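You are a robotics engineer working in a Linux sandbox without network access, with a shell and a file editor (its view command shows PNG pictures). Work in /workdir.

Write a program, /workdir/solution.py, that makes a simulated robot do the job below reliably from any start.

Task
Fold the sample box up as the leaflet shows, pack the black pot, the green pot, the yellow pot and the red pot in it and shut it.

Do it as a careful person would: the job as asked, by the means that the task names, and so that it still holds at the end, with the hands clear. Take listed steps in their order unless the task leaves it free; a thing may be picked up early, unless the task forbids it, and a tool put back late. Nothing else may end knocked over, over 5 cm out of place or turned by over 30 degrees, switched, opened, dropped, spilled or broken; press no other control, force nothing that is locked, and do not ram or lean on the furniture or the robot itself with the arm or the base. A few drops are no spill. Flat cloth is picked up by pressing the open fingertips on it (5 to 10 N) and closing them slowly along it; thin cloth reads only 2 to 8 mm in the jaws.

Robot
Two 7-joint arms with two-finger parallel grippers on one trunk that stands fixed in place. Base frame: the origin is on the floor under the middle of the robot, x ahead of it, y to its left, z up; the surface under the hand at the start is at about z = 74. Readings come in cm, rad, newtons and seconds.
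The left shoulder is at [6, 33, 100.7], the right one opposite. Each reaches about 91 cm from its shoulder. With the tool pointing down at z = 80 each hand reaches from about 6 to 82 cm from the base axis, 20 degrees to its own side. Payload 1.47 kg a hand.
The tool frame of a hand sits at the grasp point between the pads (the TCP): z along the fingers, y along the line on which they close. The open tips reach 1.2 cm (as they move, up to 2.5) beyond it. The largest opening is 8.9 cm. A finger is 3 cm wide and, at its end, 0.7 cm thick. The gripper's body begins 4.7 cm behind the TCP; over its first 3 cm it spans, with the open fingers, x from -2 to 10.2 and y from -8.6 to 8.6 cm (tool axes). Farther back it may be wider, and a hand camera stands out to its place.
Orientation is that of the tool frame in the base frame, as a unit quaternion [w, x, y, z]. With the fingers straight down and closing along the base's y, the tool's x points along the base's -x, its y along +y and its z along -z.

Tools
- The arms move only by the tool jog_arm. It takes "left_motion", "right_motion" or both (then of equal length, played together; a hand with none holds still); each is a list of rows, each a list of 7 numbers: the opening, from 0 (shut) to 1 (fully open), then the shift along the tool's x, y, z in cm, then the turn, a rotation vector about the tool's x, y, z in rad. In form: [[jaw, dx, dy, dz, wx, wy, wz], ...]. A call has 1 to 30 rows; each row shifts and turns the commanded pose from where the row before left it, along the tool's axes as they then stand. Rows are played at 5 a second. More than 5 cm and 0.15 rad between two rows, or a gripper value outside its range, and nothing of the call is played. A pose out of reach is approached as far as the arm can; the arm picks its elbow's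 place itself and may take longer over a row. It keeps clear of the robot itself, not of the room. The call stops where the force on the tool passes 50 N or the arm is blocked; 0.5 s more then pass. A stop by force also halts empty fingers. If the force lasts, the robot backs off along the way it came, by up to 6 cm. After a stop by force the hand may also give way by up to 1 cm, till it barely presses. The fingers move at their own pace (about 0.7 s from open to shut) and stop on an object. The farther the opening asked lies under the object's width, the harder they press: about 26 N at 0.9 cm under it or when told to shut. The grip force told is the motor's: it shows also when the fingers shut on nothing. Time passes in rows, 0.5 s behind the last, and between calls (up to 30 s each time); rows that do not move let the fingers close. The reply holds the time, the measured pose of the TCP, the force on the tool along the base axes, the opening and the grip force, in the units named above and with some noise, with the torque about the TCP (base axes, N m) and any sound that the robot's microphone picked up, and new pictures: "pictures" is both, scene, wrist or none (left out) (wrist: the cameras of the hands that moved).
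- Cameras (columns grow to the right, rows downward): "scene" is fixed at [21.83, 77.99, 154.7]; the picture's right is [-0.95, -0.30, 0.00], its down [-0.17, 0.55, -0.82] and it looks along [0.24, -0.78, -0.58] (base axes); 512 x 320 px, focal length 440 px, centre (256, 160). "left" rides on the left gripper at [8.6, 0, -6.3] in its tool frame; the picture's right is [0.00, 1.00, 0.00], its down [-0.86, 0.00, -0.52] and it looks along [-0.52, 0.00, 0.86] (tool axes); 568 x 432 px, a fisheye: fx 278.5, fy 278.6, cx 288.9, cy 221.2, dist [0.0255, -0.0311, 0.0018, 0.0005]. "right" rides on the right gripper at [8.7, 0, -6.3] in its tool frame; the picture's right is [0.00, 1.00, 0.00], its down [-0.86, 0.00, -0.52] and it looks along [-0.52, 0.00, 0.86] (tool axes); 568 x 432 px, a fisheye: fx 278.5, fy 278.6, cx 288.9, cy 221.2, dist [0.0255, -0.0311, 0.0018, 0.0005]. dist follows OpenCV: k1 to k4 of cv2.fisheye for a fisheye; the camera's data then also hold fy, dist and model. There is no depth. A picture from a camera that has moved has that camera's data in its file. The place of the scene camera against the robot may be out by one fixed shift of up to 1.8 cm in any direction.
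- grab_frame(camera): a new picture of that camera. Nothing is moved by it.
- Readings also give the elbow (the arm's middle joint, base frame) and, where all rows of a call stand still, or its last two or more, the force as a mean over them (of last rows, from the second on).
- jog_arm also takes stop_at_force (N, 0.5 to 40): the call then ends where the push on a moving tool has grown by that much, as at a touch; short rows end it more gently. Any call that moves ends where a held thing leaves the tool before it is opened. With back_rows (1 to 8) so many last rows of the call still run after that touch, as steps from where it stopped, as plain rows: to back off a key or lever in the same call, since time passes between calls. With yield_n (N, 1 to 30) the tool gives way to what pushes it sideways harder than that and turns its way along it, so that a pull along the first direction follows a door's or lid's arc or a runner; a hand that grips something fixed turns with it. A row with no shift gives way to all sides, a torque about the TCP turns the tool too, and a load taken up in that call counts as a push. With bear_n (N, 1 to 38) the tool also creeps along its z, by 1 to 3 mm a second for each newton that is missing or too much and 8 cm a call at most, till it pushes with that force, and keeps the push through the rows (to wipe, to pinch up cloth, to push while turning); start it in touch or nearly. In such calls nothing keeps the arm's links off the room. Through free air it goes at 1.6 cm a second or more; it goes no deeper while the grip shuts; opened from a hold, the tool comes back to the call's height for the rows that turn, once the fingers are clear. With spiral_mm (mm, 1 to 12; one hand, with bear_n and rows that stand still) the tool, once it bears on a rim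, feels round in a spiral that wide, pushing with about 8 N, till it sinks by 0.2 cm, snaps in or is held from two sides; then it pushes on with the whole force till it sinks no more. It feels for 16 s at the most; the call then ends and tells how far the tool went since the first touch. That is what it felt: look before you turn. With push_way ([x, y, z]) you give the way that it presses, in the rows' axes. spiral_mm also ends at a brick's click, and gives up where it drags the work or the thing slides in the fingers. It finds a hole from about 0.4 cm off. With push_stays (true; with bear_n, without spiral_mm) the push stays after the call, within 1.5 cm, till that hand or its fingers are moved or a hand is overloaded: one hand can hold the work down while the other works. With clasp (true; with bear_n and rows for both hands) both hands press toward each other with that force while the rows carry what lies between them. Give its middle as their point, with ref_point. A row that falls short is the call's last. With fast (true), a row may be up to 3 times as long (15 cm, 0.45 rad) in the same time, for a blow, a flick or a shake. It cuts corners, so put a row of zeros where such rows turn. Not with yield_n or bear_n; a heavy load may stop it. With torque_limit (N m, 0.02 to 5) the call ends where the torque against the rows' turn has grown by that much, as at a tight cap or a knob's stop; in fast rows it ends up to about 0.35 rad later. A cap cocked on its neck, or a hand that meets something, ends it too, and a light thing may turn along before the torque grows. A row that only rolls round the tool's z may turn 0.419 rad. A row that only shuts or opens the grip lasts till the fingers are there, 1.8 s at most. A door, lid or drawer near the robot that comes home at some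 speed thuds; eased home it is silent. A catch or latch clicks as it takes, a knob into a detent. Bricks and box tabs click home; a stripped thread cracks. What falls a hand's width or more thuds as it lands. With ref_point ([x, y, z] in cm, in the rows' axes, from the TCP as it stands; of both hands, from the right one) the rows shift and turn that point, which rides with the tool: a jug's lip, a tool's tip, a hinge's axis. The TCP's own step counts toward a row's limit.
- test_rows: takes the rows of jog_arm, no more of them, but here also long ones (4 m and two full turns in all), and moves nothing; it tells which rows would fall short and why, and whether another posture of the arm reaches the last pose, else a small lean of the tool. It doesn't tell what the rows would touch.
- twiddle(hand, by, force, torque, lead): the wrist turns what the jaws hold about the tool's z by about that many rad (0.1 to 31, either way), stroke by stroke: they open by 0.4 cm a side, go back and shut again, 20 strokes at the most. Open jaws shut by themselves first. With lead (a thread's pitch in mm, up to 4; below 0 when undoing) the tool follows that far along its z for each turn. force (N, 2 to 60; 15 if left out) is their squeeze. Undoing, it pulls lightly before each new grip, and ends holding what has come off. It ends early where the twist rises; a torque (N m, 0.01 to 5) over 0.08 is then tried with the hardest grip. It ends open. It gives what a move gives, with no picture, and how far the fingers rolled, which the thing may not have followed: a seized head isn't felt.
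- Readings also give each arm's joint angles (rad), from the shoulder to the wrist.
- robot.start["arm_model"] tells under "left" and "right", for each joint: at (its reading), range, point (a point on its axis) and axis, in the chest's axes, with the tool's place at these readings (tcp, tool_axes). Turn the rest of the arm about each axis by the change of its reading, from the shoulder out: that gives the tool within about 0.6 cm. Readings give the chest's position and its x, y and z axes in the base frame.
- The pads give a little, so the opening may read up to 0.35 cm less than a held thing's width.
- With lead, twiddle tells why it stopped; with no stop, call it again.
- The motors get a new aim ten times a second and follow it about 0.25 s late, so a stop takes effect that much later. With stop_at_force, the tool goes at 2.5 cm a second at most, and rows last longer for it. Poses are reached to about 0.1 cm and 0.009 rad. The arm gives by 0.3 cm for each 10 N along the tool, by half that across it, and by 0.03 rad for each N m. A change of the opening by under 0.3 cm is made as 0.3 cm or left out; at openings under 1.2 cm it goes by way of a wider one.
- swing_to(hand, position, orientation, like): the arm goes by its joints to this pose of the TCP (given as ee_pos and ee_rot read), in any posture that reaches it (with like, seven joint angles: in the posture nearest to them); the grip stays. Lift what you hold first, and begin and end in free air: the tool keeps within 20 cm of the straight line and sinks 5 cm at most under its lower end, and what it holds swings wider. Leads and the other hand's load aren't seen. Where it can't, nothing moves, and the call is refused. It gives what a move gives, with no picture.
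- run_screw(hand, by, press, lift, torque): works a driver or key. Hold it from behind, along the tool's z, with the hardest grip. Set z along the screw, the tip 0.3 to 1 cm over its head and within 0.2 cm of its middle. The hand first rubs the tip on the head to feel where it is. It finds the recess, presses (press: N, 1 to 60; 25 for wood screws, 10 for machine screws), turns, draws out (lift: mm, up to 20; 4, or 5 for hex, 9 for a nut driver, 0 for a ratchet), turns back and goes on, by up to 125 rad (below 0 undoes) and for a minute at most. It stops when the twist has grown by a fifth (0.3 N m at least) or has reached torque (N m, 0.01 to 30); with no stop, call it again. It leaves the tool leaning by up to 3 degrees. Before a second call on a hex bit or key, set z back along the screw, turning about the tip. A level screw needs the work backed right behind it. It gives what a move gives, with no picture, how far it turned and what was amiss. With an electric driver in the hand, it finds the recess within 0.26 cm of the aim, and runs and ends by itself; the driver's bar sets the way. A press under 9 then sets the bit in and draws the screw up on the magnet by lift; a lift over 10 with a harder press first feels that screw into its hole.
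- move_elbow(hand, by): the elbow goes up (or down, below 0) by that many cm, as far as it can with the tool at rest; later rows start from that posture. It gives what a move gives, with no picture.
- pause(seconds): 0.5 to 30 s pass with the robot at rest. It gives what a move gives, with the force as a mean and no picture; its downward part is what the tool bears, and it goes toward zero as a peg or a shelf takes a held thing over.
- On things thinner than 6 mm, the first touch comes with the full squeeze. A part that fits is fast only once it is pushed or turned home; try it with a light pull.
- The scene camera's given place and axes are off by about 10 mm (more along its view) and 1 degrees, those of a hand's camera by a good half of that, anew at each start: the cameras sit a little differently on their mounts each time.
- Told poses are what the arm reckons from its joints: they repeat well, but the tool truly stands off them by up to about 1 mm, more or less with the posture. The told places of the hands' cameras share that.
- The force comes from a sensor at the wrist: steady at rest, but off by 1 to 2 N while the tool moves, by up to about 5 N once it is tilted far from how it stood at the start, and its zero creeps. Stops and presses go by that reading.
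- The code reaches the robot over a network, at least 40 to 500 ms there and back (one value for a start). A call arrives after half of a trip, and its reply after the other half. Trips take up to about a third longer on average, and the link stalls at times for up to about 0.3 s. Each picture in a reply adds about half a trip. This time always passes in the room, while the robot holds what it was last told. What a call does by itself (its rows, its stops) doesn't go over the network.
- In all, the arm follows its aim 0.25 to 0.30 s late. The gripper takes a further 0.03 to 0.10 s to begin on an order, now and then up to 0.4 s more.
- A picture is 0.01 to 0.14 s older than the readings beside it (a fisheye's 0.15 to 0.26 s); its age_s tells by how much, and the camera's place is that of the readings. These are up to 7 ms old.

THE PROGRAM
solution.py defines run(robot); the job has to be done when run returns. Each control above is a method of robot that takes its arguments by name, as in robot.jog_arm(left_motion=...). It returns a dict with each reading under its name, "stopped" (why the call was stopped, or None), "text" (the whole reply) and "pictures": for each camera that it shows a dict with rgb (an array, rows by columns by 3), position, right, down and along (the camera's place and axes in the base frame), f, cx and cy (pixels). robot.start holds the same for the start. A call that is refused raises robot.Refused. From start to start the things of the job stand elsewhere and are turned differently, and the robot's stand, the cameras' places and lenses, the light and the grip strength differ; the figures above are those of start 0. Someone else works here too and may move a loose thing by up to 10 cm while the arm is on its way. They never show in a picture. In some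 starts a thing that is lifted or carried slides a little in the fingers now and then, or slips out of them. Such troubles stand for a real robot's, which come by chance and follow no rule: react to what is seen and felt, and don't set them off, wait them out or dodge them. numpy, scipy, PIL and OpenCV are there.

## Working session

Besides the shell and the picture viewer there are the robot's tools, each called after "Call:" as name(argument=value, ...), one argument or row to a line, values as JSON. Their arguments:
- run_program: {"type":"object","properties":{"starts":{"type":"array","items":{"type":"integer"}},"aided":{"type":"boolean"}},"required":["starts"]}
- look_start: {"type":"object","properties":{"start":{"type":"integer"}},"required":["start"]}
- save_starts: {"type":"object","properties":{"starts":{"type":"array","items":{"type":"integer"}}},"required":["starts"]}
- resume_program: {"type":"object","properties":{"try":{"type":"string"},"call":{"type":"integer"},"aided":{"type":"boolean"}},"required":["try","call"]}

Start 0 reads:
clock: 0.0
left_ee_pos: [37.58, 11.0, 106.7]
left_ee_rot: [0.0, 0.001, 1.0, 0.0]
left_force: [0.0, 0.0, 0.0]
left_moment: [0.0, 0.0, 0.0]
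left_grip_width: 8.88
left_gripper_force: 0.0
left_joint angles: [1.059, -0.347, -0.375, 2.077, -0.127, 1.391, -2.416]
left_elbow: [4.99, 38.6, 129.91]
right_ee_pos: [48.12, -39.44, 101.21]
right_ee_rot: [0.001, -0.001, 1.0, -0.001]
right_force: [0.0, 0.0, 0.0]
right_moment: [0.0, 0.0, 0.0]
right_grip_width: 8.88
right_gripper_force: 0.0
right_joint angles: [-1.107, -0.278, 0.862, 2.091, 0.22, 1.239, 2.805]
right_elbow: [7.39, -27.01, 129.8]
chest position: [0.0, -0.0, 100.7]
chest axes: [[1.0, 0.0, 0.0], [0.0, 1.0, 0.0], [0.0, 0.0, 1.0]]
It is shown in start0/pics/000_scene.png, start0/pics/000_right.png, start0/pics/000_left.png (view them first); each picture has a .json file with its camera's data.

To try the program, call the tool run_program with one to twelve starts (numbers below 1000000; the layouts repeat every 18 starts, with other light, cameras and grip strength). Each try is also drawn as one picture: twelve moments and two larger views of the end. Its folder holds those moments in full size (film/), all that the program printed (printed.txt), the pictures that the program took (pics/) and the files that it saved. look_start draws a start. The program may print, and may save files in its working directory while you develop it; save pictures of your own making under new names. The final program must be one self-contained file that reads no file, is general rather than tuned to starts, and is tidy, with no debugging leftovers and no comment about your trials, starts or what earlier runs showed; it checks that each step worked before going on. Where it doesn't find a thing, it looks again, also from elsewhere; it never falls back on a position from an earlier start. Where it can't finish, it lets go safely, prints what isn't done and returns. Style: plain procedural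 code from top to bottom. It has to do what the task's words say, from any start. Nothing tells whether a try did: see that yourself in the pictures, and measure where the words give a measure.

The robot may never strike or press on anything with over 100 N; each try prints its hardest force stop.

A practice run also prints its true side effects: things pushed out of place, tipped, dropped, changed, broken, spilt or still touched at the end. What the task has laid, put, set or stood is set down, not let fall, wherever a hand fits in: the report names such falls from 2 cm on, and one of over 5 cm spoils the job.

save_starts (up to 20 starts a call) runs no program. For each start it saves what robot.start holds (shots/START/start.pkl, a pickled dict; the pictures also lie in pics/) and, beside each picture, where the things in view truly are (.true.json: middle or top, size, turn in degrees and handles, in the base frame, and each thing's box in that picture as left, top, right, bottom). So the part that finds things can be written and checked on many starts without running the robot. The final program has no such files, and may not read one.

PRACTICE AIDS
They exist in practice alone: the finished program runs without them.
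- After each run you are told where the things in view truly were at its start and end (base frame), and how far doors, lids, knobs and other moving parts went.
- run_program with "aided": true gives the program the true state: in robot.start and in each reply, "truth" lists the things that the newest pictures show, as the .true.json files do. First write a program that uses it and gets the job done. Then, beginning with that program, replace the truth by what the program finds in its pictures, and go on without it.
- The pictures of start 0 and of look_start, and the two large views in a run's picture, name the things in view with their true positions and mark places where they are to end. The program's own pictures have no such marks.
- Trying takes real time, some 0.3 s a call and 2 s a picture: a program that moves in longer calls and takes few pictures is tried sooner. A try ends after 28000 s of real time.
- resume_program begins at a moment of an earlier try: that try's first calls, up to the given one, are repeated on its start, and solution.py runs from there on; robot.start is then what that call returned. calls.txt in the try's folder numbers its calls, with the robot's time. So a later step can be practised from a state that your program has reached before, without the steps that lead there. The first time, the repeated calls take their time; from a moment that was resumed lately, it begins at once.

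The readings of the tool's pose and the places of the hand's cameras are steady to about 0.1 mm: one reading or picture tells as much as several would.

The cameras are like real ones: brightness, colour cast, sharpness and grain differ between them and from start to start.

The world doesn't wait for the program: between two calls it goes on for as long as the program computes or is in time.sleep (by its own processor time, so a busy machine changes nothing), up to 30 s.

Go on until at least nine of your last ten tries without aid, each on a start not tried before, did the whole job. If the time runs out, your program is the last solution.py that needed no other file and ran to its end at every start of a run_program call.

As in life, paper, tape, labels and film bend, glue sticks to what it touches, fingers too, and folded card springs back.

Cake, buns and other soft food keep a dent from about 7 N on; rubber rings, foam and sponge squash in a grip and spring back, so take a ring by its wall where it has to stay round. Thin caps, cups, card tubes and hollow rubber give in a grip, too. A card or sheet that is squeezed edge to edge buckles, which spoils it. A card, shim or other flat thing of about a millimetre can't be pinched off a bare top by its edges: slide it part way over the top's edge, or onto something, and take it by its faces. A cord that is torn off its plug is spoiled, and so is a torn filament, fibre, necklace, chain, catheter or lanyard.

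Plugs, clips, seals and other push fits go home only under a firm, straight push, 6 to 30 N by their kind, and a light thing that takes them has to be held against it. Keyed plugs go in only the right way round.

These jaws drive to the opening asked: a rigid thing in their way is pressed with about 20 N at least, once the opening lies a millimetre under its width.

```bash
cd /workdir; ls -laR . | head -50; cat start0/pics/*.json; nproc; free -g; python3 -c "import numpy, scipy, cv2, PIL; print(numpy.__version__, scipy.__version__, cv2.__version__, PIL.__version__)"; python3 --version
```

```text
.:
total 16
drwxr-xr-x  4 agent agent 4096 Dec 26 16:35 .
drwxr-xr-x 22 root  root  4096 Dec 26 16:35 ..
drwxr-xr-x  2 agent agent 4096 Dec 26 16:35 pics
drwxr-xr-x  3 agent agent 4096 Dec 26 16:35 start0

./pics:
total 8
drwxr-xr-x 2 agent agent 4096 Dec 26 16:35 .
drwxr-xr-x 4 agent agent 4096 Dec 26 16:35 ..

./start0:
total 12
drwxr-xr-x 3 agent agent 4096 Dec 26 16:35 .
drwxr-xr-x 4 agent agent 4096 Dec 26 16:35 ..
drwxr-xr-x 2 agent agent 4096 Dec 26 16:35 pics

./start0/pics:
total 928
drwxr-xr-x 2 agent agent   4096 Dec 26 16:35 .
drwxr-xr-x 3 agent agent   4096 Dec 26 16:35 ..
-rw-r--r-- 1 agent agent    266 Jan  1  1970 000_left.json
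-rw-r--r-- 1 agent agent 366046 Jan  1  1970 000_left.png
-rw-r--r-- 1 agent agent    270 Jan  1  1970 000_right.json
-rw-r--r-- 1 agent agent 325264 Jan  1  1970 000_right.png
-rw-r--r-- 1 agent agent    195 Jan  1  1970 000_scene.json
-rw-r--r-- 1 agent agent 229457 Jan  1  1970 000_scene.png
{"position": [28.88, 11.0, 113.0], "right": [0.0023, 1.0, 0.0004], "down": [0.856, -0.0021, 0.5169], "along": [0.5169, -0.0008, -0.856], "f": 278.5, "cx": 288.9, "cy": 221.2, "fy": 278.6, "dist": [0.0255, -0.0311, 0.0018, 0.0005], "model": "fisheye", "age_s": 0.217}{"position": [39.48, -39.49, 107.54], "right": [-0.0009, 1.0, -0.0015], "down": [0.8554, 0.0015, 0.518], "along": [0.518, -0.0008, -0.8554], "f": 278.5, "cx": 288.9, "cy": 221.2, "fy": 278.6, "dist": [0.0255, -0.0311, 0.0018, 0.0005], "model": "fisheye", "age_s": 0.179}{"position": [21.83, 77.99, 154.7], "right": [-0.9544, -0.2985, 0.0], "down": [-0.1721, 0.5504, -0.817], "along": [0.2439, -0.7798, -0.5766], "f": 439.6, "cx": 256.0, "cy": 160.0, "age_s": 0.032}2
               total        used        free      shared  buff/cache   available
Mem:               3           0           3           0           0           3
Swap:              0           0           0
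2.3.5 1.16.1 4.12.0 12.3.0
Python 3.13.15
```

View /workdir/start0/pics/000_scene.png

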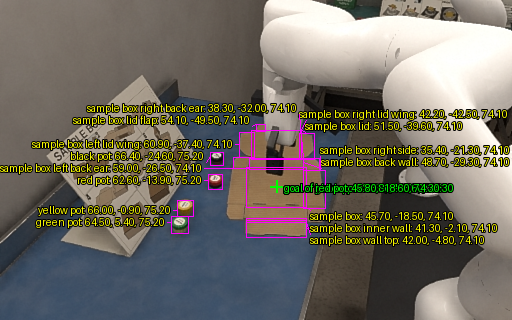

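View /workdir/start0/pics/000_right.png

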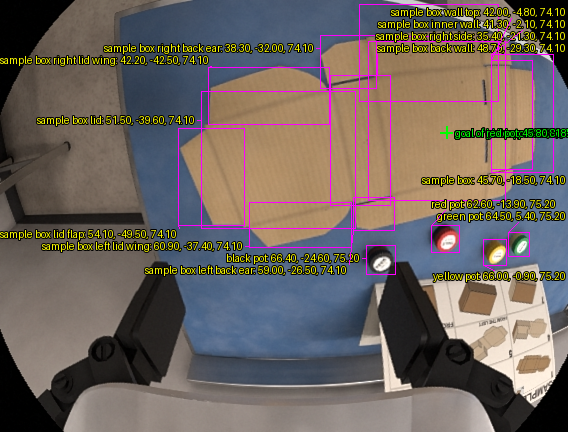

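View /workdir/start0/pics/000_left.png

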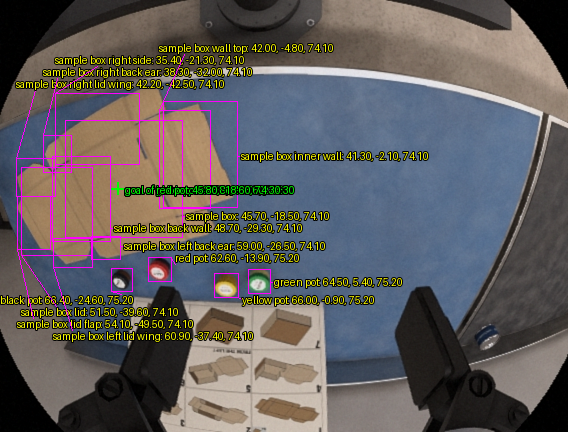

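Call:
save_starts(
  starts=[0,1,2,3,4,5,6,7,8,9,10,11,12,13,14,15,16,17],
)

```text
shots/0: start.pkl, pics/000_scene.true.json, pics/000_right.true.json, pics/000_left.true.json
shots/1: start.pkl, pics/000_scene.true.json, pics/000_right.true.json, pics/000_left.true.json
shots/2: start.pkl, pics/000_scene.true.json, pics/000_right.true.json, pics/000_left.true.json
shots/3: start.pkl, pics/000_scene.true.json, pics/000_right.true.json, pics/000_left.true.json
shots/4: start.pkl, pics/000_scene.true.json, pics/000_right.true.json, pics/000_left.true.json
shots/5: start.pkl, pics/000_scene.true.json, pics/000_right.true.json, pics/000_left.true.json
shots/6: start.pkl, pics/000_scene.true.json, pics/000_right.true.json, pics/000_left.true.json
shots/7: start.pkl, pics/000_scene.true.json, pics/000_right.true.json, pics/000_left.true.json
shots/8: start.pkl, pics/000_scene.true.json, pics/000_right.true.json, pics/000_left.true.json
shots/9: start.pkl, pics/000_scene.true.json, pics/000_right.true.json, pics/000_left.true.json
shots/10: start.pkl, pics/000_scene.true.json, pics/000_right.true.json, pics/000_left.true.json
shots/11: start.pkl, pics/000_scene.true.json, pics/000_right.true.json, pics/000_left.true.json
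shots/12: start.pkl, pics/000_scene.true.json, pics/000_right.true.json, pics/000_left.true.json
shots/13: start.pkl, pics/000_scene.true.json, pics/000_right.true.json, pics/000_left.true.json
shots/14: start.pkl, pics/000_scene.true.json, pics/000_right.true.json, pics/000_left.true.json
shots/15: start.pkl, pics/000_scene.true.json, pics/000_right.true.json, pics/000_left.true.json
shots/16: start.pkl, pics/000_scene.true.json, pics/000_right.true.json, pics/000_left.true.json
shots/17: start.pkl, pics/000_scene.true.json, pics/000_right.true.json, pics/000_left.true.json
```

```bash
cd /workdir; ls -R shots/0; cat shots/0/pics/000_right.true.json; echo; python3 -c "
import pickle
d=pickle.load(open('shots/0/start.pkl','rb'))
for k,v in d.items():
    if k=='pictures':
        for c,p in v.items(): print(c,{a:(b if a!='rgb' else b.shape) for a,b in p.items()})
    else: print(k,repr(v))
"
```

```text
shots/0:
pics
start.pkl

shots/0/pics:
000_left.json
000_left.png
000_left.true.json
000_right.json
000_right.png
000_right.true.json
000_scene.json
000_scene.png
000_scene.true.json
{"time_s": 0.0, "things": [{"name": "sample box", "centre": [45.7, -18.5, 74.1], "size": [16.3, 17.3, 0.3], "yaw": -165.0, "tilt": 0, "foot_top_z": [74.0, 74.3], "box": [368, 41, 505, 200]}, {"name": "black pot", "centre": [66.4, -24.6, 75.2], "size": [4.0, 4.0, 2.5], "yaw": 146.0, "tilt": 0, "foot_top_z": [74.0, 76.5], "box": [366, 245, 395, 274]}, {"name": "sample box inside", "top": [45.8, -18.6, 74.3], "size": [13.6, 13.6], "yaw": -165.0}, {"name": "green pot", "centre": [64.5, 5.4, 75.2], "size": [4.0, 4.0, 2.5], "yaw": -21.0, "tilt": 0, "foot_top_z": [74.0, 76.5], "box": [508, 232, 529, 256]}, {"name": "yellow pot", "centre": [66.0, -0.9, 75.2], "size": [4.0, 4.0, 2.5], "yaw": -92.0,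 "tilt": 0, "foot_top_z": [74.0, 76.5], "box": [483, 239, 506, 265]}, {"name": "red pot", "centre": [62.6, -13.9, 75.2], "size": [4.0, 4.0, 2.5], "yaw": -84.0, "tilt": 0, "foot_top_z": [74.0, 76.5], "box": [431, 225, 459, 252]}, {"name": "sample box lid", "centre": [51.5, -39.6, 74.1], "moves": "turns", "axis": [-0.97, -0.26, 0.0], "pivot": [49.3, -31.7, 74.1], "now": 0.0, "shut_open": [90.0, 0.0], "box": [201, 91, 355, 228]}, {"name": "sample box right lid wing", "centre": [42.2, -42.5, 74.1], "handles": [[41.0, -44.0, 74.1]], "moves": "turns", "axis": [-0.26, 0.97, 0.0], "pivot": [44.0, -41.6, 74.1], "now": 0.0, "shut_open": [90.0, 0.0], "box": [208, 67, 329, 124]}, {"name": "sample box back wall", "centre": [48.7, -29.3, 74.1], "moves": "turns", "axis": [-0.97, -0.26, 0.0], "pivot": [48.0, -26.8, 74.1], "now": -0.0, "shut_open": [90.0, 0.0], "box": [330, 75, 390, 205]}, {"name": "sample box lid flap", "centre": [54.1, -49.5, 74.1], "handles": [[54.5, -50.9, 74.1]], "moves": "turns", "axis": [-0.97, -0.26, 0.0], "pivot": [53.6, -47.5, 74.1], "now": 0.0, "shut_open": [90.0, 0.0], "box": [178, 128, 244, 225]}, {"name": "sample box right back ear", "centre": [38.3, -32.0, 74.1], "handles": [[39.3, -34.1, 74.1]], "moves": "turns", "axis": [-0.97, -0.26, 0.0], "pivot": [37.5, -29.3, 74.1], "now": 0.0, "shut_open": [90.0, 0.0], "box": [320, 35, 376, 88]}, {"name": "sample box left lid wing", "centre": [60.9, -37.4, 74.1], "handles": [[62.7, -38.2, 74.1]], "moves": "turns", "axis": [0.26, -0.97, 0.0], "pivot": [58.9, -37.6, 74.1], "now": 0.0, "shut_open": [90.0, 0.0], "box": [249, 202, 351, 247]}, {"name": "sample box left back ear", "centre": [59.0, -26.5, 74.1], "handles": [[58.6, -28.8, 74.1]], "moves": "turns", "axis": [-0.97, -0.26, 0.0], "pivot": [58.3, -23.7, 74.1], "now":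 0.0, "shut_open": [90.0, 0.0], "box": [353, 197, 394, 230]}, {"name": "sample box right side", "centre": [35.4, -21.3, 74.1], "moves": "turns", "axis": [-0.26, 0.97, 0.0], "pivot": [37.9, -20.6, 74.1], "now": -0.0, "shut_open": [90.0, 0.0], "box": [359, 4, 498, 101]}, {"name": "sample box inner wall", "centre": [41.3, -2.1, 74.1], "handles": [[40.8, -0.4, 74.1]], "moves": "turns", "axis": [0.97, 0.26, 0.0], "pivot": [42.0, -4.5, 74.1], "now": -0.0, "shut_open": [90.0, 0.0], "box": [491, 54, 553, 172]}, {"name": "sample box wall top", "centre": [42.0, -4.8, 74.1], "moves": "turns", "axis": [0.97, 0.26, 0.0], "pivot": [42.1, -5.2, 74.1], "now": -0.0, "shut_open": [90.0, 0.0], "box": [491, 60, 532, 169]}]}
stopped None
text 'clock: 0.0\nleft_ee_pos: [37.58, 11.0, 106.7]\nleft_ee_rot: [0.0, 0.001, 1.0, 0.0]\nleft_force: [0.0, 0.0, 0.0]\nleft_moment: [0.0, 0.0, 0.0]\nleft_grip_width: 8.88\nleft_gripper_force: 0.0\nleft_joint angles: [1.059, -0.347, -0.375, 2.077, -0.127, 1.391, -2.416]\nleft_elbow: [4.99, 38.6, 129.91]\nright_ee_pos: [48.12, -39.44, 101.21]\nright_ee_rot: [0.001, -0.001, 1.0, -0.001]\nright_force: [0.0, 0.0, 0.0]\nright_moment: [0.0, 0.0, 0.0]\nright_grip_width: 8.88\nright_gripper_force: 0.0\nright_joint angles: [-1.107, -0.278, 0.862, 2.091, 0.22, 1.239, 2.805]\nright_elbow: [7.39, -27.01, 129.8]\nchest position: [0.0, -0.0, 100.7]\nchest axes: [[1.0, 0.0, 0.0], [0.0, 1.0, 0.0], [0.0, 0.0, 1.0]]'
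clock 0.0
left_ee_pos [37.58, 11.0, 106.7]
left_ee_rot [0.0, 0.001, 1.0, 0.0]
left_force [0.0, 0.0, 0.0]
left_moment [0.0, 0.0, 0.0]
left_grip_width 8.88
left_gripper_force 0.0
left_joint angles [1.059, -0.347, -0.375, 2.077, -0.127, 1.391, -2.416]
left_elbow [4.99, 38.6, 129.91]
right_ee_pos [48.12, -39.44, 101.21]
right_ee_rot [0.001, -0.001, 1.0, -0.001]
right_force [0.0, 0.0, 0.0]
right_moment [0.0, 0.0, 0.0]
right_grip_width 8.88
right_gripper_force 0.0
right_joint angles [-1.107, -0.278, 0.862, 2.091, 0.22, 1.239, 2.805]
right_elbow [7.39, -27.01, 129.8]
chest position [0.0, -0.0, 100.7]
chest axes [[1.0, 0.0, 0.0], [0.0, 1.0, 0.0], [0.0, 0.0, 1.0]]
scene {'position': array([ 21.83,  77.99, 154.7 ]), 'right': array([-0.9544, -0.2985,  0.    ]), 'down': array([-0.1721,  0.5504, -0.817 ]), 'along': array([ 0.2439, -0.7798, -0.5766]), 'f': 439.6, 'cx': 256.0, 'cy': 160.0, 'age_s': 0.032, 'rgb': (320, 512, 3)}
right {'position': array([ 39.48, -39.49, 107.54]), 'right': array([-9.0e-04,  1.0e+00, -1.5e-03]), 'down': array([0.8554, 0.0015, 0.518 ]), 'along': array([ 5.180e-01, -8.000e-04, -8.554e-01]), 'f': 278.5, 'cx': 288.9, 'cy': 221.2, 'fy': 278.6, 'dist': array([ 0.0255, -0.0311,  0.0018,  0.0005]), 'model': 'fisheye', 'age_s': 0.179, 'rgb': (432, 568, 3)}
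left {'position': array([ 28.88,  11.  , 113.  ]), 'right': array([2.3e-03, 1.0e+00, 4.0e-04]), 'down': array([ 0.856 , -0.0021,  0.5169]), 'along': array([ 5.169e-01, -8.000e-04, -8.560e-01]), 'f': 278.5, 'cx': 288.9, 'cy': 221.2, 'fy': 278.6, 'dist': array([ 0.0255, -0.0311,  0.0018,  0.0005]), 'model': 'fisheye', 'age_s': 0.217, 'rgb': (432, 568, 3)}
arm_model {'left': {'at': [1.05889, -0.34715, -0.37507, 2.07642, -0.12793, 1.39173, -2.41606], 'range': [[-3.05433, 3.05433], [-2.02458, 2.05949], [-3.05433, 3.05433], [-0.05236, 3.15905], [-3.05433, 3.05433], [-1.65806, 3.10669], [-3.05433, 3.05433]], 'point': [[6.0, 33.0, 0.0], [6.0, 33.0, 0.0], [1.12, 41.69, 27.55], [5.04, 38.63, 29.21], [31.9, 16.05, 30.67], [31.9, 16.05, 30.67], [37.58, 11.0, 20.97]], 'axis': [[0.0, 0.0, -1.0], [0.8718, 0.4899, 0.0], [0.1667, -0.2967, -0.9403], [0.6425, 0.7561, -0.1246], [-0.7351, 0.6541, 0.1784], [0.6649, 0.747, 0.0009], [-0.0004, -0.0008, 1.0]], 'slides': [False, False, False, False, False, False, False], 'tcp': [37.58, 11.02, 5.99], 'tool_axes': [[-1.0, 0.0018, -0.0004], [0.0018, 1.0, 0.0008], [0.0004, 0.0008, -1.0]]}, 'right': {'at': [-1.10671, -0.27716, 0.86184, 2.0909, 0.22061, 1.23971, 2.80387], 'range': [[-3.05433, 3.05433], [-2.02458, 2.05949], [-3.05433, 3.05433], [-0.05236, 3.15905], [-3.05433, 3.05433], [-1.65806, 3.10669], [-3.05433, 3.05433]], 'point': [[6.0, -33.0, 0.0], [6.0, -33.0, 0.0], [2.41, -25.83, 28.18], [7.45, -26.99, 29.12], [40.91, -36.9, 25.19], [40.91, -36.9, 25.19], [48.09, -39.42, 15.5]], 'axis': [[0.0, 0.0, 1.0], [0.8942, 0.4476, 0.0], [-0.1224, 0.2446, 0.9619], [0.2554, 0.9443, -0.2076], [0.8931, -0.3127, -0.3235], [0.3302, 0.9439, -0.0007], [0.0014, -0.0012, -1.0]], 'slides': [False, False, False, False, False, False, False], 'tcp': [48.11, -39.44, 0.52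], 'tool_axes': [[-1.0, -0.0012, -0.0014], [-0.0012, 1.0, -0.0012], [0.0014, -0.0012, -1.0]]}}
```

```bash
cd /workdir; mkdir -p tmp; python3 -c "
from PIL import Image
ims=[Image.open(f'shots/{i}/pics/000_scene.png') for i in range(18)]
for k in range(2):
    W=Image.new('RGB',(512*3,320*3))
    for j in range(9): W.paste(ims[k*9+j],((j%3)*512,(j//3)*320))
    W.save(f'tmp/scenes{k}.png')
"
```

```text
(no output)
```

View /workdir/tmp/scenes0.png

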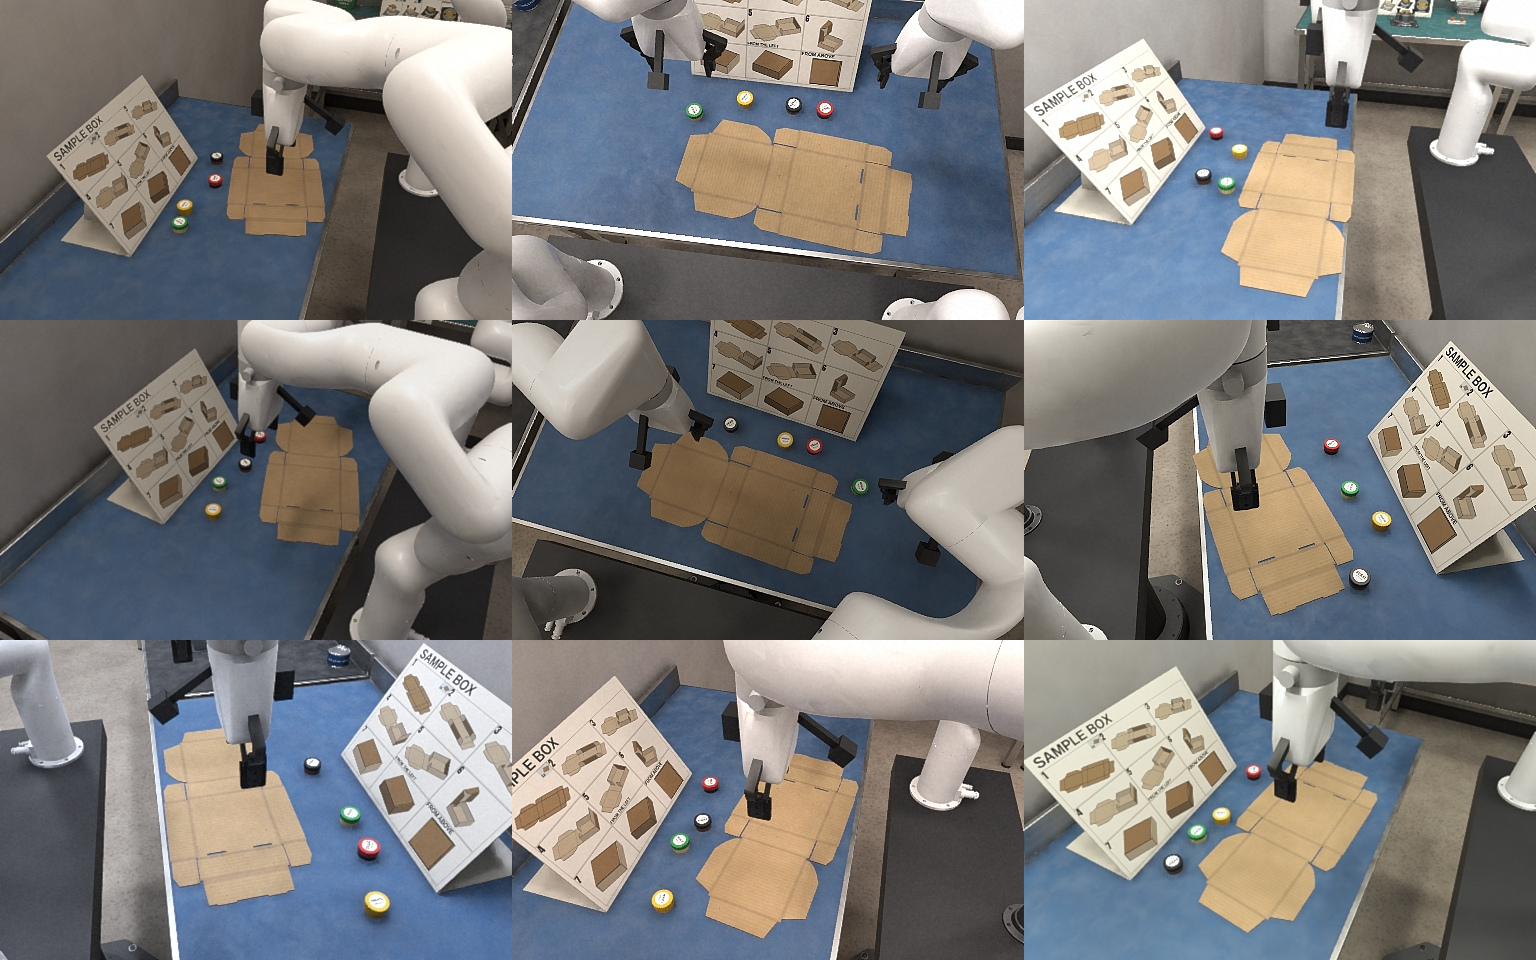

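View /workdir/tmp/scenes1.png

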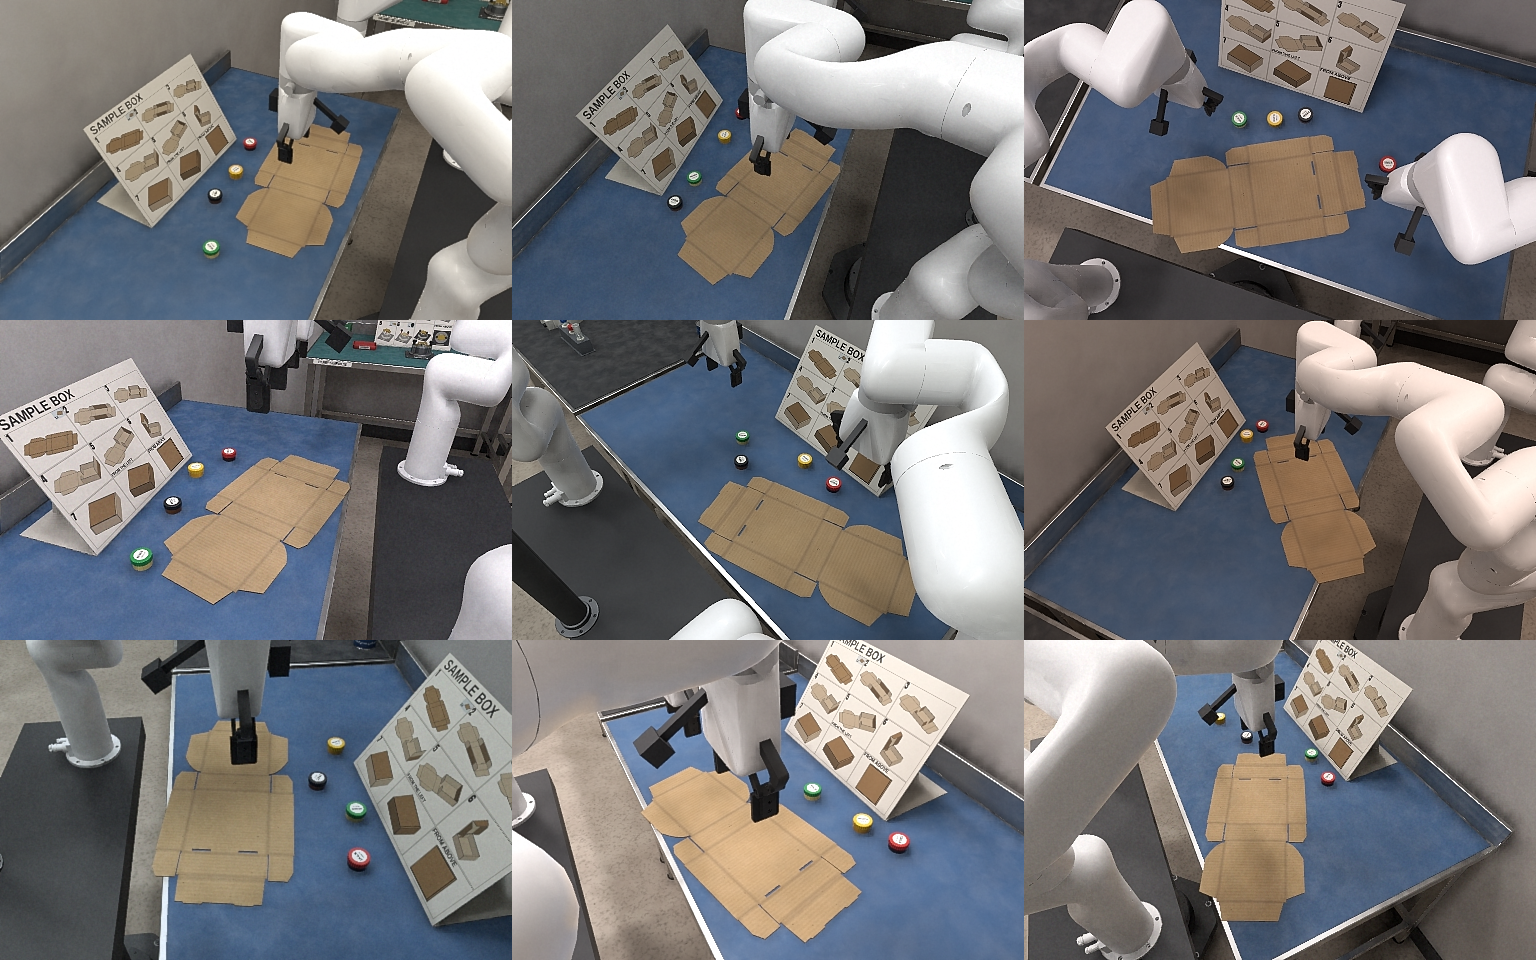

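```bash
cd /workdir; python3 -c "
import json,pickle
for i in range(18):
    T={}
    for c in ['scene','left','right']:
        for t in json.load(open(f'shots/{i}/pics/000_{c}.true.json'))['things']: T[t['name']]=t
    d=pickle.load(open(f'shots/{i}/start.pkl','rb'))
    print(i,d['left_ee_pos'],d['right_ee_pos'],d['chest position'])
    for n,t in T.items():
        if 'moves' not in t: print('   ',n,t.get('centre',t.get('top')),t['size'],t['yaw'])
    print('   ',[n for n,t in T.items() if 'moves' in t])
"
```

```text
0 [37.58, 11.0, 106.7] [48.12, -39.44, 101.21] [0.0, -0.0, 100.7]
    sample box [45.7, -18.5, 74.1] [16.3, 17.3, 0.3] -165.0
    black pot [66.4, -24.6, 75.2] [4.0, 4.0, 2.5] 146.0
    sample box inside [45.8, -18.6, 74.3] [13.6, 13.6] -165.0
    green pot [64.5, 5.4, 75.2] [4.0, 4.0, 2.5] -21.0
    yellow pot [66.0, -0.9, 75.2] [4.0, 4.0, 2.5] -92.0
    red pot [62.6, -13.9, 75.2] [4.0, 4.0, 2.5] -84.0
    ['sample box lid', 'sample box right lid wing', 'sample box back wall', 'sample box lid flap', 'sample box right back ear', 'sample box left lid wing', 'sample box left back ear', 'sample box right side', 'sample box inner wall', 'sample box wall top']
1 [43.51, 15.8, 104.29] [46.46, -24.66, 101.83] [-0.01, -0.0, 100.71]
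    sample box [34.7, -13.6, 74.1] [16.3, 17.3, 0.3] -6.0
    black pot [54.8, -4.4, 75.2] [4.0, 4.0, 2.5] -26.0
    sample box inside [34.8, -13.5, 74.3] [13.6, 13.6] -6.0
    green pot [50.2, 19.9, 75.2] [4.0, 4.0, 2.5] 35.0
    yellow pot [55.1, 7.9, 75.2] [4.0, 4.0, 2.5] -29.0
    red pot [54.4, -12.2, 75.2] [4.0, 4.0, 2.5] 117.0
    ['sample box right front ear', 'sample box right side', 'sample box front wall', 'sample box lid flap', 'sample box wall top', 'sample box inner wall', 'sample box right lid wing', 'sample box lid', 'sample box left lid wing', 'sample box right back ear']
2 [38.52, 7.09, 105.59] [45.33, -31.7, 103.3] [0.02, 0.01, 100.69]
    sample box [46.2, -13.4, 74.1] [16.3, 17.3, 0.3] 0.0
    black pot [69.9, -6.7, 75.2] [4.0, 4.0, 2.5] -136.0
    sample box inside [46.2, -13.3, 74.3] [13.6, 13.6] 0.0
    green pot [63.2, -4.7, 75.2] [4.0, 4.0, 2.5] 101.0
    yellow pot [64.3, -19.2, 75.2] [4.0, 4.0, 2.5] -63.0
    red pot [73.7, -26.8, 75.2] [4.0, 4.0, 2.5] -101.0
    ['sample box inner wall', 'sample box wall top', 'sample box front wall', 'sample box left lid wing', 'sample box left front ear', 'sample box right front ear', 'sample box lid', 'sample box left back ear', 'sample box back wall', 'sample box lid flap']
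3 [40.1, 23.08, 107.44] [42.56, -18.01, 105.64] [-0.0, 0.0, 100.69]
    sample box [35.7, -0.2, 74.1] [16.3, 17.3, 0.3] -160.0
    black pot [55.9, 1.4, 75.2] [4.0, 4.0, 2.5] 150.0
    sample box inside [35.7, -0.4, 74.3] [13.6, 13.6] -160.0
    green pot [58.6, 11.6, 75.2] [4.0, 4.0, 2.5] -14.0
    yellow pot [54.5, 21.3, 75.2] [4.0, 4.0, 2.5] 19.0
    red pot [58.2, -12.2, 75.2] [4.0, 4.0, 2.5] 171.0
    ['sample box lid', 'sample box back wall', 'sample box left lid wing', 'sample box right lid wing', 'sample box left back ear', 'sample box lid flap', 'sample box right back ear', 'sample box left front ear', 'sample box inner wall', 'sample box wall top']
4 [44.63, 12.18, 103.65] [42.06, -32.88, 103.41] [-0.01, 0.02, 100.7]
    sample box [39.1, -7.7, 74.1] [16.3, 17.3, 0.3] -4.0
    black pot [57.5, 8.1, 75.2] [4.0, 4.0, 2.5] -38.0
    sample box inside [39.1, -7.5, 74.3] [13.6, 13.6] -4.0
    green pot [49.9, -28.2, 75.2] [4.0, 4.0, 2.5] -153.0
    yellow pot [56.9, -6.9, 75.2] [4.0, 4.0, 2.5] -82.0
    red pot [57.3, -14.6, 75.2] [4.0, 4.0, 2.5] -52.0
    ['sample box lid', 'sample box right lid wing', 'sample box inner wall', 'sample box back wall', 'sample box wall top', 'sample box right back ear', 'sample box lid flap', 'sample box left lid wing', 'sample box front wall', 'sample box right front ear']
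5 [44.67, 12.15, 99.51] [38.25, -26.03, 107.5] [-0.01, 0.0, 100.69]
    sample box [44.7, -10.9, 74.1] [16.3, 17.3, 0.3] 10.0
    black pot [58.7, -27.6, 75.2] [4.0, 4.0, 2.5] -53.0
    sample box inside [44.7, -10.7, 74.3] [13.6, 13.6] 10.0
    green pot [63.7, -5.5, 75.2] [4.0, 4.0, 2.5] -119.0
    yellow pot [67.7, -15.5, 75.2] [4.0, 4.0, 2.5] -81.0
    red pot [63.7, 9.7, 75.2] [4.0, 4.0, 2.5] 36.0
    ['sample box lid', 'sample box right lid wing', 'sample box lid flap', 'sample box back wall', 'sample box right back ear', 'sample box left lid wing', 'sample box left back ear', 'sample box left front ear', 'sample box wall top', 'sample box front wall']
6 [37.4, 11.57, 107.31] [42.4, -18.55, 104.36] [0.0, -0.01, 100.72]
    sample box [43.3, 0.1, 74.1] [16.3, 17.3, 0.3] 0.0
    black pot [64.6, 12.4, 75.2] [4.0, 4.0, 2.5] 44.0
    sample box inside [43.3, 0.3, 74.3] [13.6, 13.6] 0.0
    green pot [66.7, -5.2, 75.2] [4.0, 4.0, 2.5] 45.0
    yellow pot [63.0, -26.1, 75.2] [4.0, 4.0, 2.5] 1.0
    red pot [66.8, -14.3, 75.2] [4.0, 4.0, 2.5] 59.0
    ['sample box inner wall', 'sample box wall top', 'sample box front wall', 'sample box left front ear', 'sample box right front ear', 'sample box left back ear', 'sample box back wall', 'sample box left lid wing', 'sample box lid', 'sample box left side']
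7 [38.16, 8.84, 106.04] [42.83, -26.77, 102.37] [-0.0, 0.0, 100.71]
    sample box [39.3, -18.8, 74.1] [16.3, 17.3, 0.3] -7.0
    black pot [58.4, -6.6, 75.2] [4.0, 4.0, 2.5] 31.0
    sample box inside [39.4, -18.6, 74.3] [13.6, 13.6] -7.0
    green pot [60.9, 0.4, 75.2] [4.0, 4.0, 2.5] 147.0
    yellow pot [58.0, 14.6, 75.2] [4.0, 4.0, 2.5] 101.0
    red pot [61.5, -19.0, 75.2] [4.0, 4.0, 2.5] 117.0
    ['sample box front wall', 'sample box right front ear', 'sample box wall top', 'sample box right side', 'sample box inner wall', 'sample box left front ear', 'sample box lid flap', 'sample box lid', 'sample box left lid wing', 'sample box left side']
8 [46.31, 21.28, 106.33] [44.18, -13.88, 102.33] [-0.01, 0.01, 100.7]
    sample box [53.3, -1.5, 74.1] [16.3, 17.3, 0.3] -5.0
    black pot [71.9, 27.8, 75.2] [4.0, 4.0, 2.5] 73.0
    sample box inside [53.3, -1.4, 74.3] [13.6, 13.6] -5.0
    green pot [72.4, 18.6, 75.2] [4.0, 4.0, 2.5] 83.0
    yellow pot [70.5, 11.5, 75.2] [4.0, 4.0, 2.5] -153.0
    red pot [72.0, -6.2, 75.2] [4.0, 4.0, 2.5] 126.0
    ['sample box left front ear', 'sample box wall top', 'sample box front wall', 'sample box inner wall', 'sample box left side', 'sample box left lid wing', 'sample box lid', 'sample box right front ear', 'sample box left back ear', 'sample box lid flap']
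9 [43.38, 16.21, 102.07] [42.83, -17.56, 100.22] [-0.01, -0.01, 100.7]
    sample box [47.1, -9.7, 74.1] [16.3, 17.3, 0.3] 4.0
    black pot [65.4, 15.4, 75.2] [4.0, 4.0, 2.5] 108.0
    sample box inside [47.1, -9.5, 74.3] [13.6, 13.6] 4.0
    green pot [57.2, 31.3, 75.2] [4.0, 4.0, 2.5] -23.0
    yellow pot [64.9, 4.4, 75.2] [4.0, 4.0, 2.5] 73.0
    red pot [67.0, -8.9, 75.2] [4.0, 4.0, 2.5] 153.0
    ['sample box front wall', 'sample box left front ear', 'sample box wall top', 'sample box left side', 'sample box inner wall', 'sample box lid', 'sample box lid flap', 'sample box left lid wing', 'sample box right lid wing', 'sample box right front ear']
10 [40.26, 22.84, 106.11] [43.59, -15.42, 106.98] [-0.02, -0.0, 100.68]
    sample box [44.6, 6.8, 74.1] [16.3, 17.3, 0.3] -15.0
    black pot [67.5, 26.3, 75.2] [4.0, 4.0, 2.5] -176.0
    sample box inside [44.7, 7.0, 74.3] [13.6, 13.6] -15.0
    green pot [66.8, 17.1, 75.2] [4.0, 4.0, 2.5] -130.0
    yellow pot [66.2, -0.7, 75.2] [4.0, 4.0, 2.5] 104.0
    red pot [65.8, -12.4, 75.2] [4.0, 4.0, 2.5] 87.0
    ['sample box left back ear', 'sample box left lid wing', 'sample box back wall', 'sample box inner wall', 'sample box lid', 'sample box wall top', 'sample box front wall', 'sample box right front ear', 'sample box left side', 'sample box right back ear']
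11 [49.67, 19.93, 98.11] [43.02, -26.46, 99.62] [-0.01, 0.01, 100.71]
    sample box [42.7, -3.5, 74.1] [16.3, 17.3, 0.3] 27.0
    black pot [63.3, -2.4, 75.2] [4.0, 4.0, 2.5] 151.0
    sample box inside [42.6, -3.3, 74.3] [13.6, 13.6] 27.0
    green pot [56.6, 14.0, 75.2] [4.0, 4.0, 2.5] 57.0
    yellow pot [59.6, 5.0, 75.2] [4.0, 4.0, 2.5] 19.0
    red pot [56.8, -26.5, 75.2] [4.0, 4.0, 2.5] -71.0
    ['sample box right lid wing', 'sample box right back ear', 'sample box left front ear', 'sample box inner wall', 'sample box wall top', 'sample box front wall', 'sample box lid', 'sample box back wall', 'sample box right side', 'sample box lid flap']
12 [37.61, 11.05, 108.03] [41.76, -29.89, 102.37] [-0.01, 0.0, 100.69]
    sample box [39.5, -10.8, 74.1] [16.3, 17.3, 0.3] -15.0
    black pot [61.7, 2.3, 75.2] [4.0, 4.0, 2.5] -49.0
    sample box inside [39.6, -10.6, 74.3] [13.6, 13.6] -15.0
    green pot [59.2, 19.3, 75.2] [4.0, 4.0, 2.5] -84.0
    yellow pot [63.2, -13.3, 75.2] [4.0, 4.0, 2.5] -148.0
    red pot [58.0, -23.8, 75.2] [4.0, 4.0, 2.5] -73.0
    ['sample box inner wall', 'sample box right front ear', 'sample box wall top', 'sample box front wall', 'sample box right side', 'sample box left front ear', 'sample box left lid wing', 'sample box lid', 'sample box left back ear', 'sample box back wall']
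13 [48.47, 19.59, 97.81] [43.88, -27.36, 104.12] [0.0, -0.01, 100.69]
    sample box [36.3, -13.9, 74.1] [16.3, 17.3, 0.3] -162.0
    black pot [43.8, 9.2, 75.2] [4.0, 4.0, 2.5] 62.0
    sample box inside [36.4, -14.0, 74.3] [13.6, 13.6] -162.0
    green pot [50.7, 16.6, 75.2] [4.0, 4.0, 2.5] 127.0
    yellow pot [57.4, -2.9, 75.2] [4.0, 4.0, 2.5] -96.0
    red pot [56.7, -14.2, 75.2] [4.0, 4.0, 2.5] 106.0
    ['sample box back wall', 'sample box lid', 'sample box left front ear', 'sample box left back ear', 'sample box left lid wing', 'sample box right back ear', 'sample box right lid wing', 'sample box inner wall', 'sample box left side', 'sample box lid flap']
14 [44.38, 13.1, 104.44] [49.77, -25.59, 100.53] [-0.0, -0.01, 100.69]
    sample box [50.5, -0.4, 74.1] [16.3, 17.3, 0.3] 39.0
    black pot [69.9, 11.7, 75.2] [4.0, 4.0, 2.5] -139.0
    sample box inside [50.4, -0.3, 74.3] [13.6, 13.6] 39.0
    green pot [70.6, 4.1, 75.2] [4.0, 4.0, 2.5] 155.0
    yellow pot [74.0, -8.3, 75.2] [4.0, 4.0, 2.5] 20.0
    red pot [71.5, -14.5, 75.2] [4.0, 4.0, 2.5] -86.0
    ['sample box left front ear', 'sample box back wall', 'sample box inner wall', 'sample box right back ear', 'sample box lid', 'sample box wall top', 'sample box right lid wing', 'sample box front wall', 'sample box left side', 'sample box left back ear']
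15 [50.49, 38.12, 100.51] [38.39, -7.68, 107.51] [0.02, -0.0, 100.7]
    sample box [36.5, 7.3, 74.1] [16.3, 17.3, 0.3] -9.0
    black pot [56.6, 15.7, 75.2] [4.0, 4.0, 2.5] -123.0
    sample box inside [36.6, 7.5, 74.3] [13.6, 13.6] -9.0
    green pot [62.5, 5.8, 75.2] [4.0, 4.0, 2.5] 178.0
    yellow pot [63.5, 27.3, 75.2] [4.0, 4.0, 2.5] 17.0
    red pot [59.7, -6.1, 75.2] [4.0, 4.0, 2.5] 116.0
    ['sample box lid flap', 'sample box right lid wing', 'sample box lid', 'sample box wall top', 'sample box inner wall', 'sample box front wall', 'sample box left lid wing', 'sample box right back ear', 'sample box right front ear', 'sample box back wall']
16 [44.46, 12.85, 97.91] [40.74, -22.0, 108.15] [-0.01, 0.0, 100.69]
    sample box [50.8, -6.3, 74.1] [16.3, 17.3, 0.3] 13.0
    black pot [65.7, 23.7, 75.2] [4.0, 4.0, 2.5] -81.0
    sample box inside [50.7, -6.1, 74.3] [13.6, 13.6] 13.0
    green pot [69.6, 4.1, 75.2] [4.0, 4.0, 2.5] -91.0
    yellow pot [73.1, -9.9, 75.2] [4.0, 4.0, 2.5] -38.0
    red pot [76.0, -18.0, 75.2] [4.0, 4.0, 2.5] -143.0
    ['sample box lid', 'sample box left lid wing', 'sample box back wall', 'sample box right lid wing', 'sample box lid flap', 'sample box left back ear', 'sample box right back ear', 'sample box left side', 'sample box right side', 'sample box left front ear']
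17 [43.66, 15.57, 103.87] [43.06, -16.83, 101.09] [-0.0, -0.02, 100.69]
    sample box [44.5, -11.1, 74.1] [16.3, 17.3, 0.3] 153.0
    black pot [51.6, 14.6, 75.2] [4.0, 4.0, 2.5] -137.0
    sample box inside [44.4, -11.2, 74.3] [13.6, 13.6] 153.0
    green pot [66.6, -2.3, 75.2] [4.0, 4.0, 2.5] 9.0
    yellow pot [47.0, 28.6, 75.2] [4.0, 4.0, 2.5] 152.0
    red pot [65.7, -13.6, 75.2] [4.0, 4.0, 2.5] 30.0
    ['sample box back wall', 'sample box left back ear', 'sample box left side', 'sample box right back ear', 'sample box right side', 'sample box lid', 'sample box front wall', 'sample box right front ear', 'sample box left lid wing', 'sample box inner wall']
```

```bash
cd /workdir; python3 -c "
import json,pickle,numpy as np
from collections import defaultdict
D=defaultdict(list)
for i in range(18):
    T={}
    for c in ['scene','left','right']:
        for t in json.load(open(f'shots/{i}/pics/000_{c}.true.json'))['things']: T[t['name']]=t
    b=T['sample box']; c=np.array(T['sample box inside']['top']); a=np.radians(b['yaw'])
    R=np.array([[np.cos(a),-np.sin(a),0],[np.sin(a),np.cos(a),0],[0,0,1]])
    c[2]=74
    D['box'].append(R.T@(np.array(b['centre'])-c))
    for n,t in T.items():
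        if 'moves' in t:
            h=t.get('handles',[[0,0,0]])[0]
            D[n].append(np.r_[R.T@(np.array(t['centre'])-c),R.T@(np.array(t['pivot'])-c),R.T@np.array(t['axis']),R.T@(np.array(h)-c) if 'handles' in t else [0,0,0],t['now'],t['shut_open']])
np.set_printoptions(precision=2,suppress=True,linewidth=200)
for n,v in D.items(): print(n.ljust(30),len(v),np.mean(v,0), np.std(v,0)[:2])
"
python3 -c "
from PIL import Image
im=Image.open('shots/6/pics/000_scene.png').crop((330,0,512,260)).resize((182*5,260*5),Image.LANCZOS); im.save('tmp/a.png')
im=Image.open('shots/2/pics/000_right.png').resize((568*2,432*2),Image.LANCZOS); im.save('tmp/b.png')
"
```

```text
box                            18 [-0.01 -0.17  0.1 ] [0.05 0.05]
sample box lid                 18 [-0.02 21.77  0.1  -0.02 13.59  0.1   1.    0.    0.    0.    0.    0.    0.   90.    0.  ] [0.11 0.03]
sample box right lid wing      11 [ 9.65 22.1   0.1   7.69 21.76  0.1   0.   -1.    0.   11.19 23.29  0.1   0.   90.    0.  ] [0.12 0.05]
sample box back wall           14 [-0.02 11.06  0.1   0.01  8.49  0.1   1.    0.    0.    0.    0.    0.    0.   90.    0.  ] [0.06 0.04]
sample box lid flap            13 [-0.07 32.    0.1  -0.04 29.9   0.1   1.    0.    0.   -0.06 33.39  0.1   0.   90.    0.  ] [0.16 0.03]
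sample box right back ear      12 [10.67 11.01  0.1  10.76  8.17  0.1   1.    0.    0.   10.25 13.22  0.1   0.   90.    0.  ] [0.07 0.06]
sample box left lid wing       16 [ -9.72  22.07   0.1   -7.75  21.75   0.1   -0.     1.     0.   -11.25  23.25   0.1    0.    90.     0.  ] [0.11 0.06]
sample box left back ear       12 [-10.73  11.     0.1  -10.78   8.13   0.1    1.     0.     0.    -9.71  13.18   0.1    0.    90.     0.  ] [0.06 0.06]
sample box right side          7 [10.71 -0.12  0.1   8.14 -0.15  0.1   0.   -1.    0.    0.    0.    0.    0.   90.    0.  ] [0.03 0.06]
sample box inner wall          16 [ -0.01 -17.12   0.1   -0.   -14.6    0.1   -1.    -0.     0.     0.02 -18.83   0.1    0.    90.     0.  ] [0.07 0.04]
sample box wall top            15 [ -0.   -14.29   0.1    0.01 -13.92   0.1   -1.    -0.     0.     0.     0.     0.     0.    90.     0.  ] [0.06 0.04]
sample box right front ear     11 [ 10.69 -11.42   0.1   10.77  -8.48   0.1   -1.    -0.     0.    10.25 -13.69   0.1    0.    90.     0.  ] [0.05 0.07]
sample box front wall          14 [ -0.02 -11.4    0.1   -0.    -8.82   0.1   -1.    -0.     0.     0.     0.     0.     0.    90.     0.  ] [0.05 0.04]
sample box left front ear      12 [-10.68 -11.43   0.1  -10.76  -8.49   0.1   -1.    -0.     0.    -9.67 -13.69   0.1    0.    90.     0.  ] [0.07 0.06]
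sample box left side           9 [-10.73  -0.17   0.1   -8.16  -0.17   0.1   -0.     1.     0.     0.     0.     0.     0.    90.     0.  ] [0.03 0.05]
```

View /workdir/tmp/b.png

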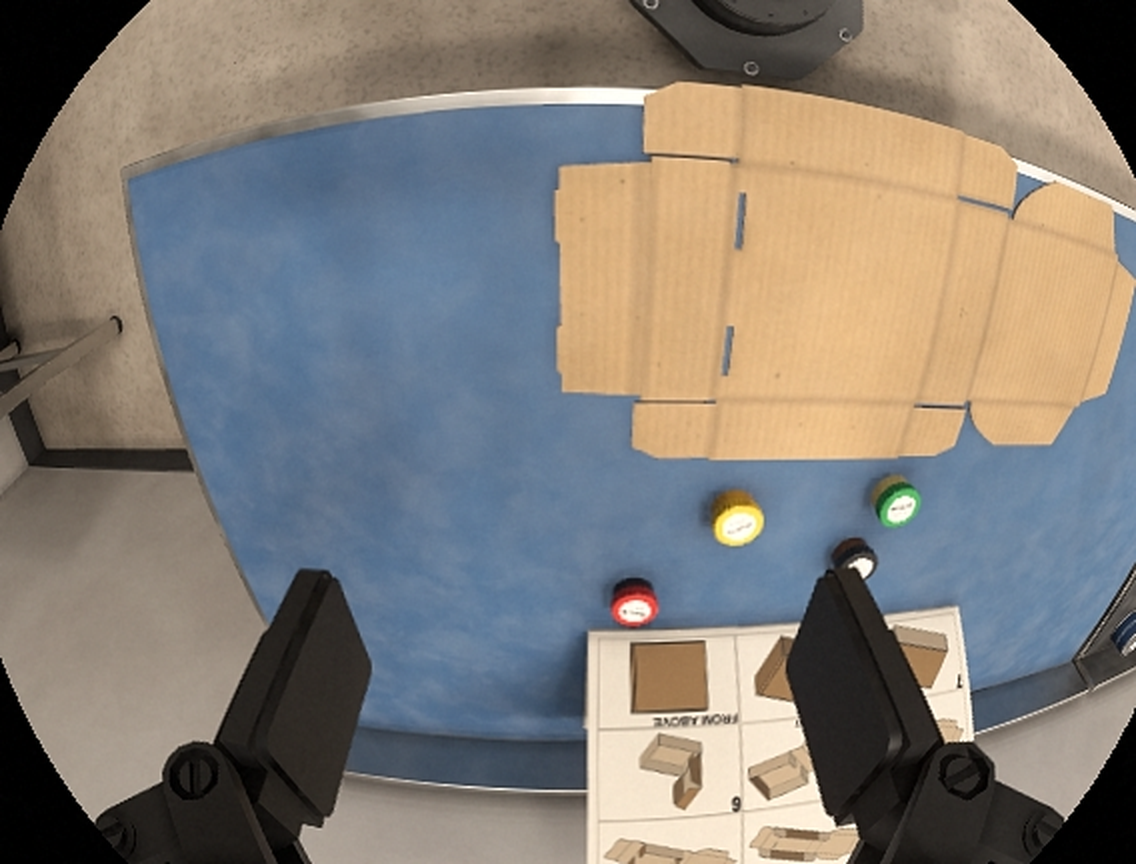

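```bash
cd /workdir; cat > lib0.py <<'EOF'
import numpy as np, cv2
from scipy.spatial.transform import Rotation as Rot
S={}
def upd(r):
    S['r']=r; return r
def pose(h):
    r=S['r']; q=r[h+'_ee_rot']
    return np.array(r[h+'_ee_pos'],float), Rot.from_quat([q[1],q[2],q[3],q[0]]).as_matrix()
DOWN=np.array([[-1,0,0],[0,1,0],[0,0,-1.]])
def Rz(a): return Rot.from_euler('z',a,degrees=True).as_matrix()
def Ry(a): return Rot.from_euler('y',a,degrees=True).as_matrix()
def Rx(a): return Rot.from_euler('x',a,degrees=True).as_matrix()
def go(robot,h,p,R,jaw=1.,step=4.,**kw):
    p0,R0=pose(h); p=np.array(p,float)
    w=Rot.from_matrix(R0.T@R).as_rotvec()
    n=int(max(np.ceil(np.linalg.norm(p-p0)/step),np.ceil(np.linalg.norm(w)/0.14),1))
    rows=[];Rc=R0
    for i in range(n):
        rows.append([jaw]+list(Rc.T@(p-p0)/n)+list(w/n)); Rc=Rc@Rot.from_rotvec(w/n).as_matrix()
    while rows:
        a,rows=rows[:30],rows[30:]
        r=upd(robot.jog_arm(**{h+'_motion':[[float(x) for x in q] for q in a]},**({} if rows else kw)))
    print(h,'->',np.round(p,2),r[h+'_ee_pos'],r[h+'_force'],r['stopped'])
    return r
EOF
cat lib0.py > solution.py; cat >> solution.py <<'EOF'
def run(robot):
    upd(robot.start)
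    go(robot,'left',[35,35,108],DOWN)
    R=Ry(-25)@DOWN
    r=go(robot,'right',[52,0,102],R,pictures='both')
    print(r['text'])
    for y in (9,0,-9):
        go(robot,'right',[64,y,102],R,pictures='wrist')
    for y in (-9,0,9):
        go(robot,'right',[59,y,92],R,pictures='wrist')
EOF
```

```text
(no output)
```

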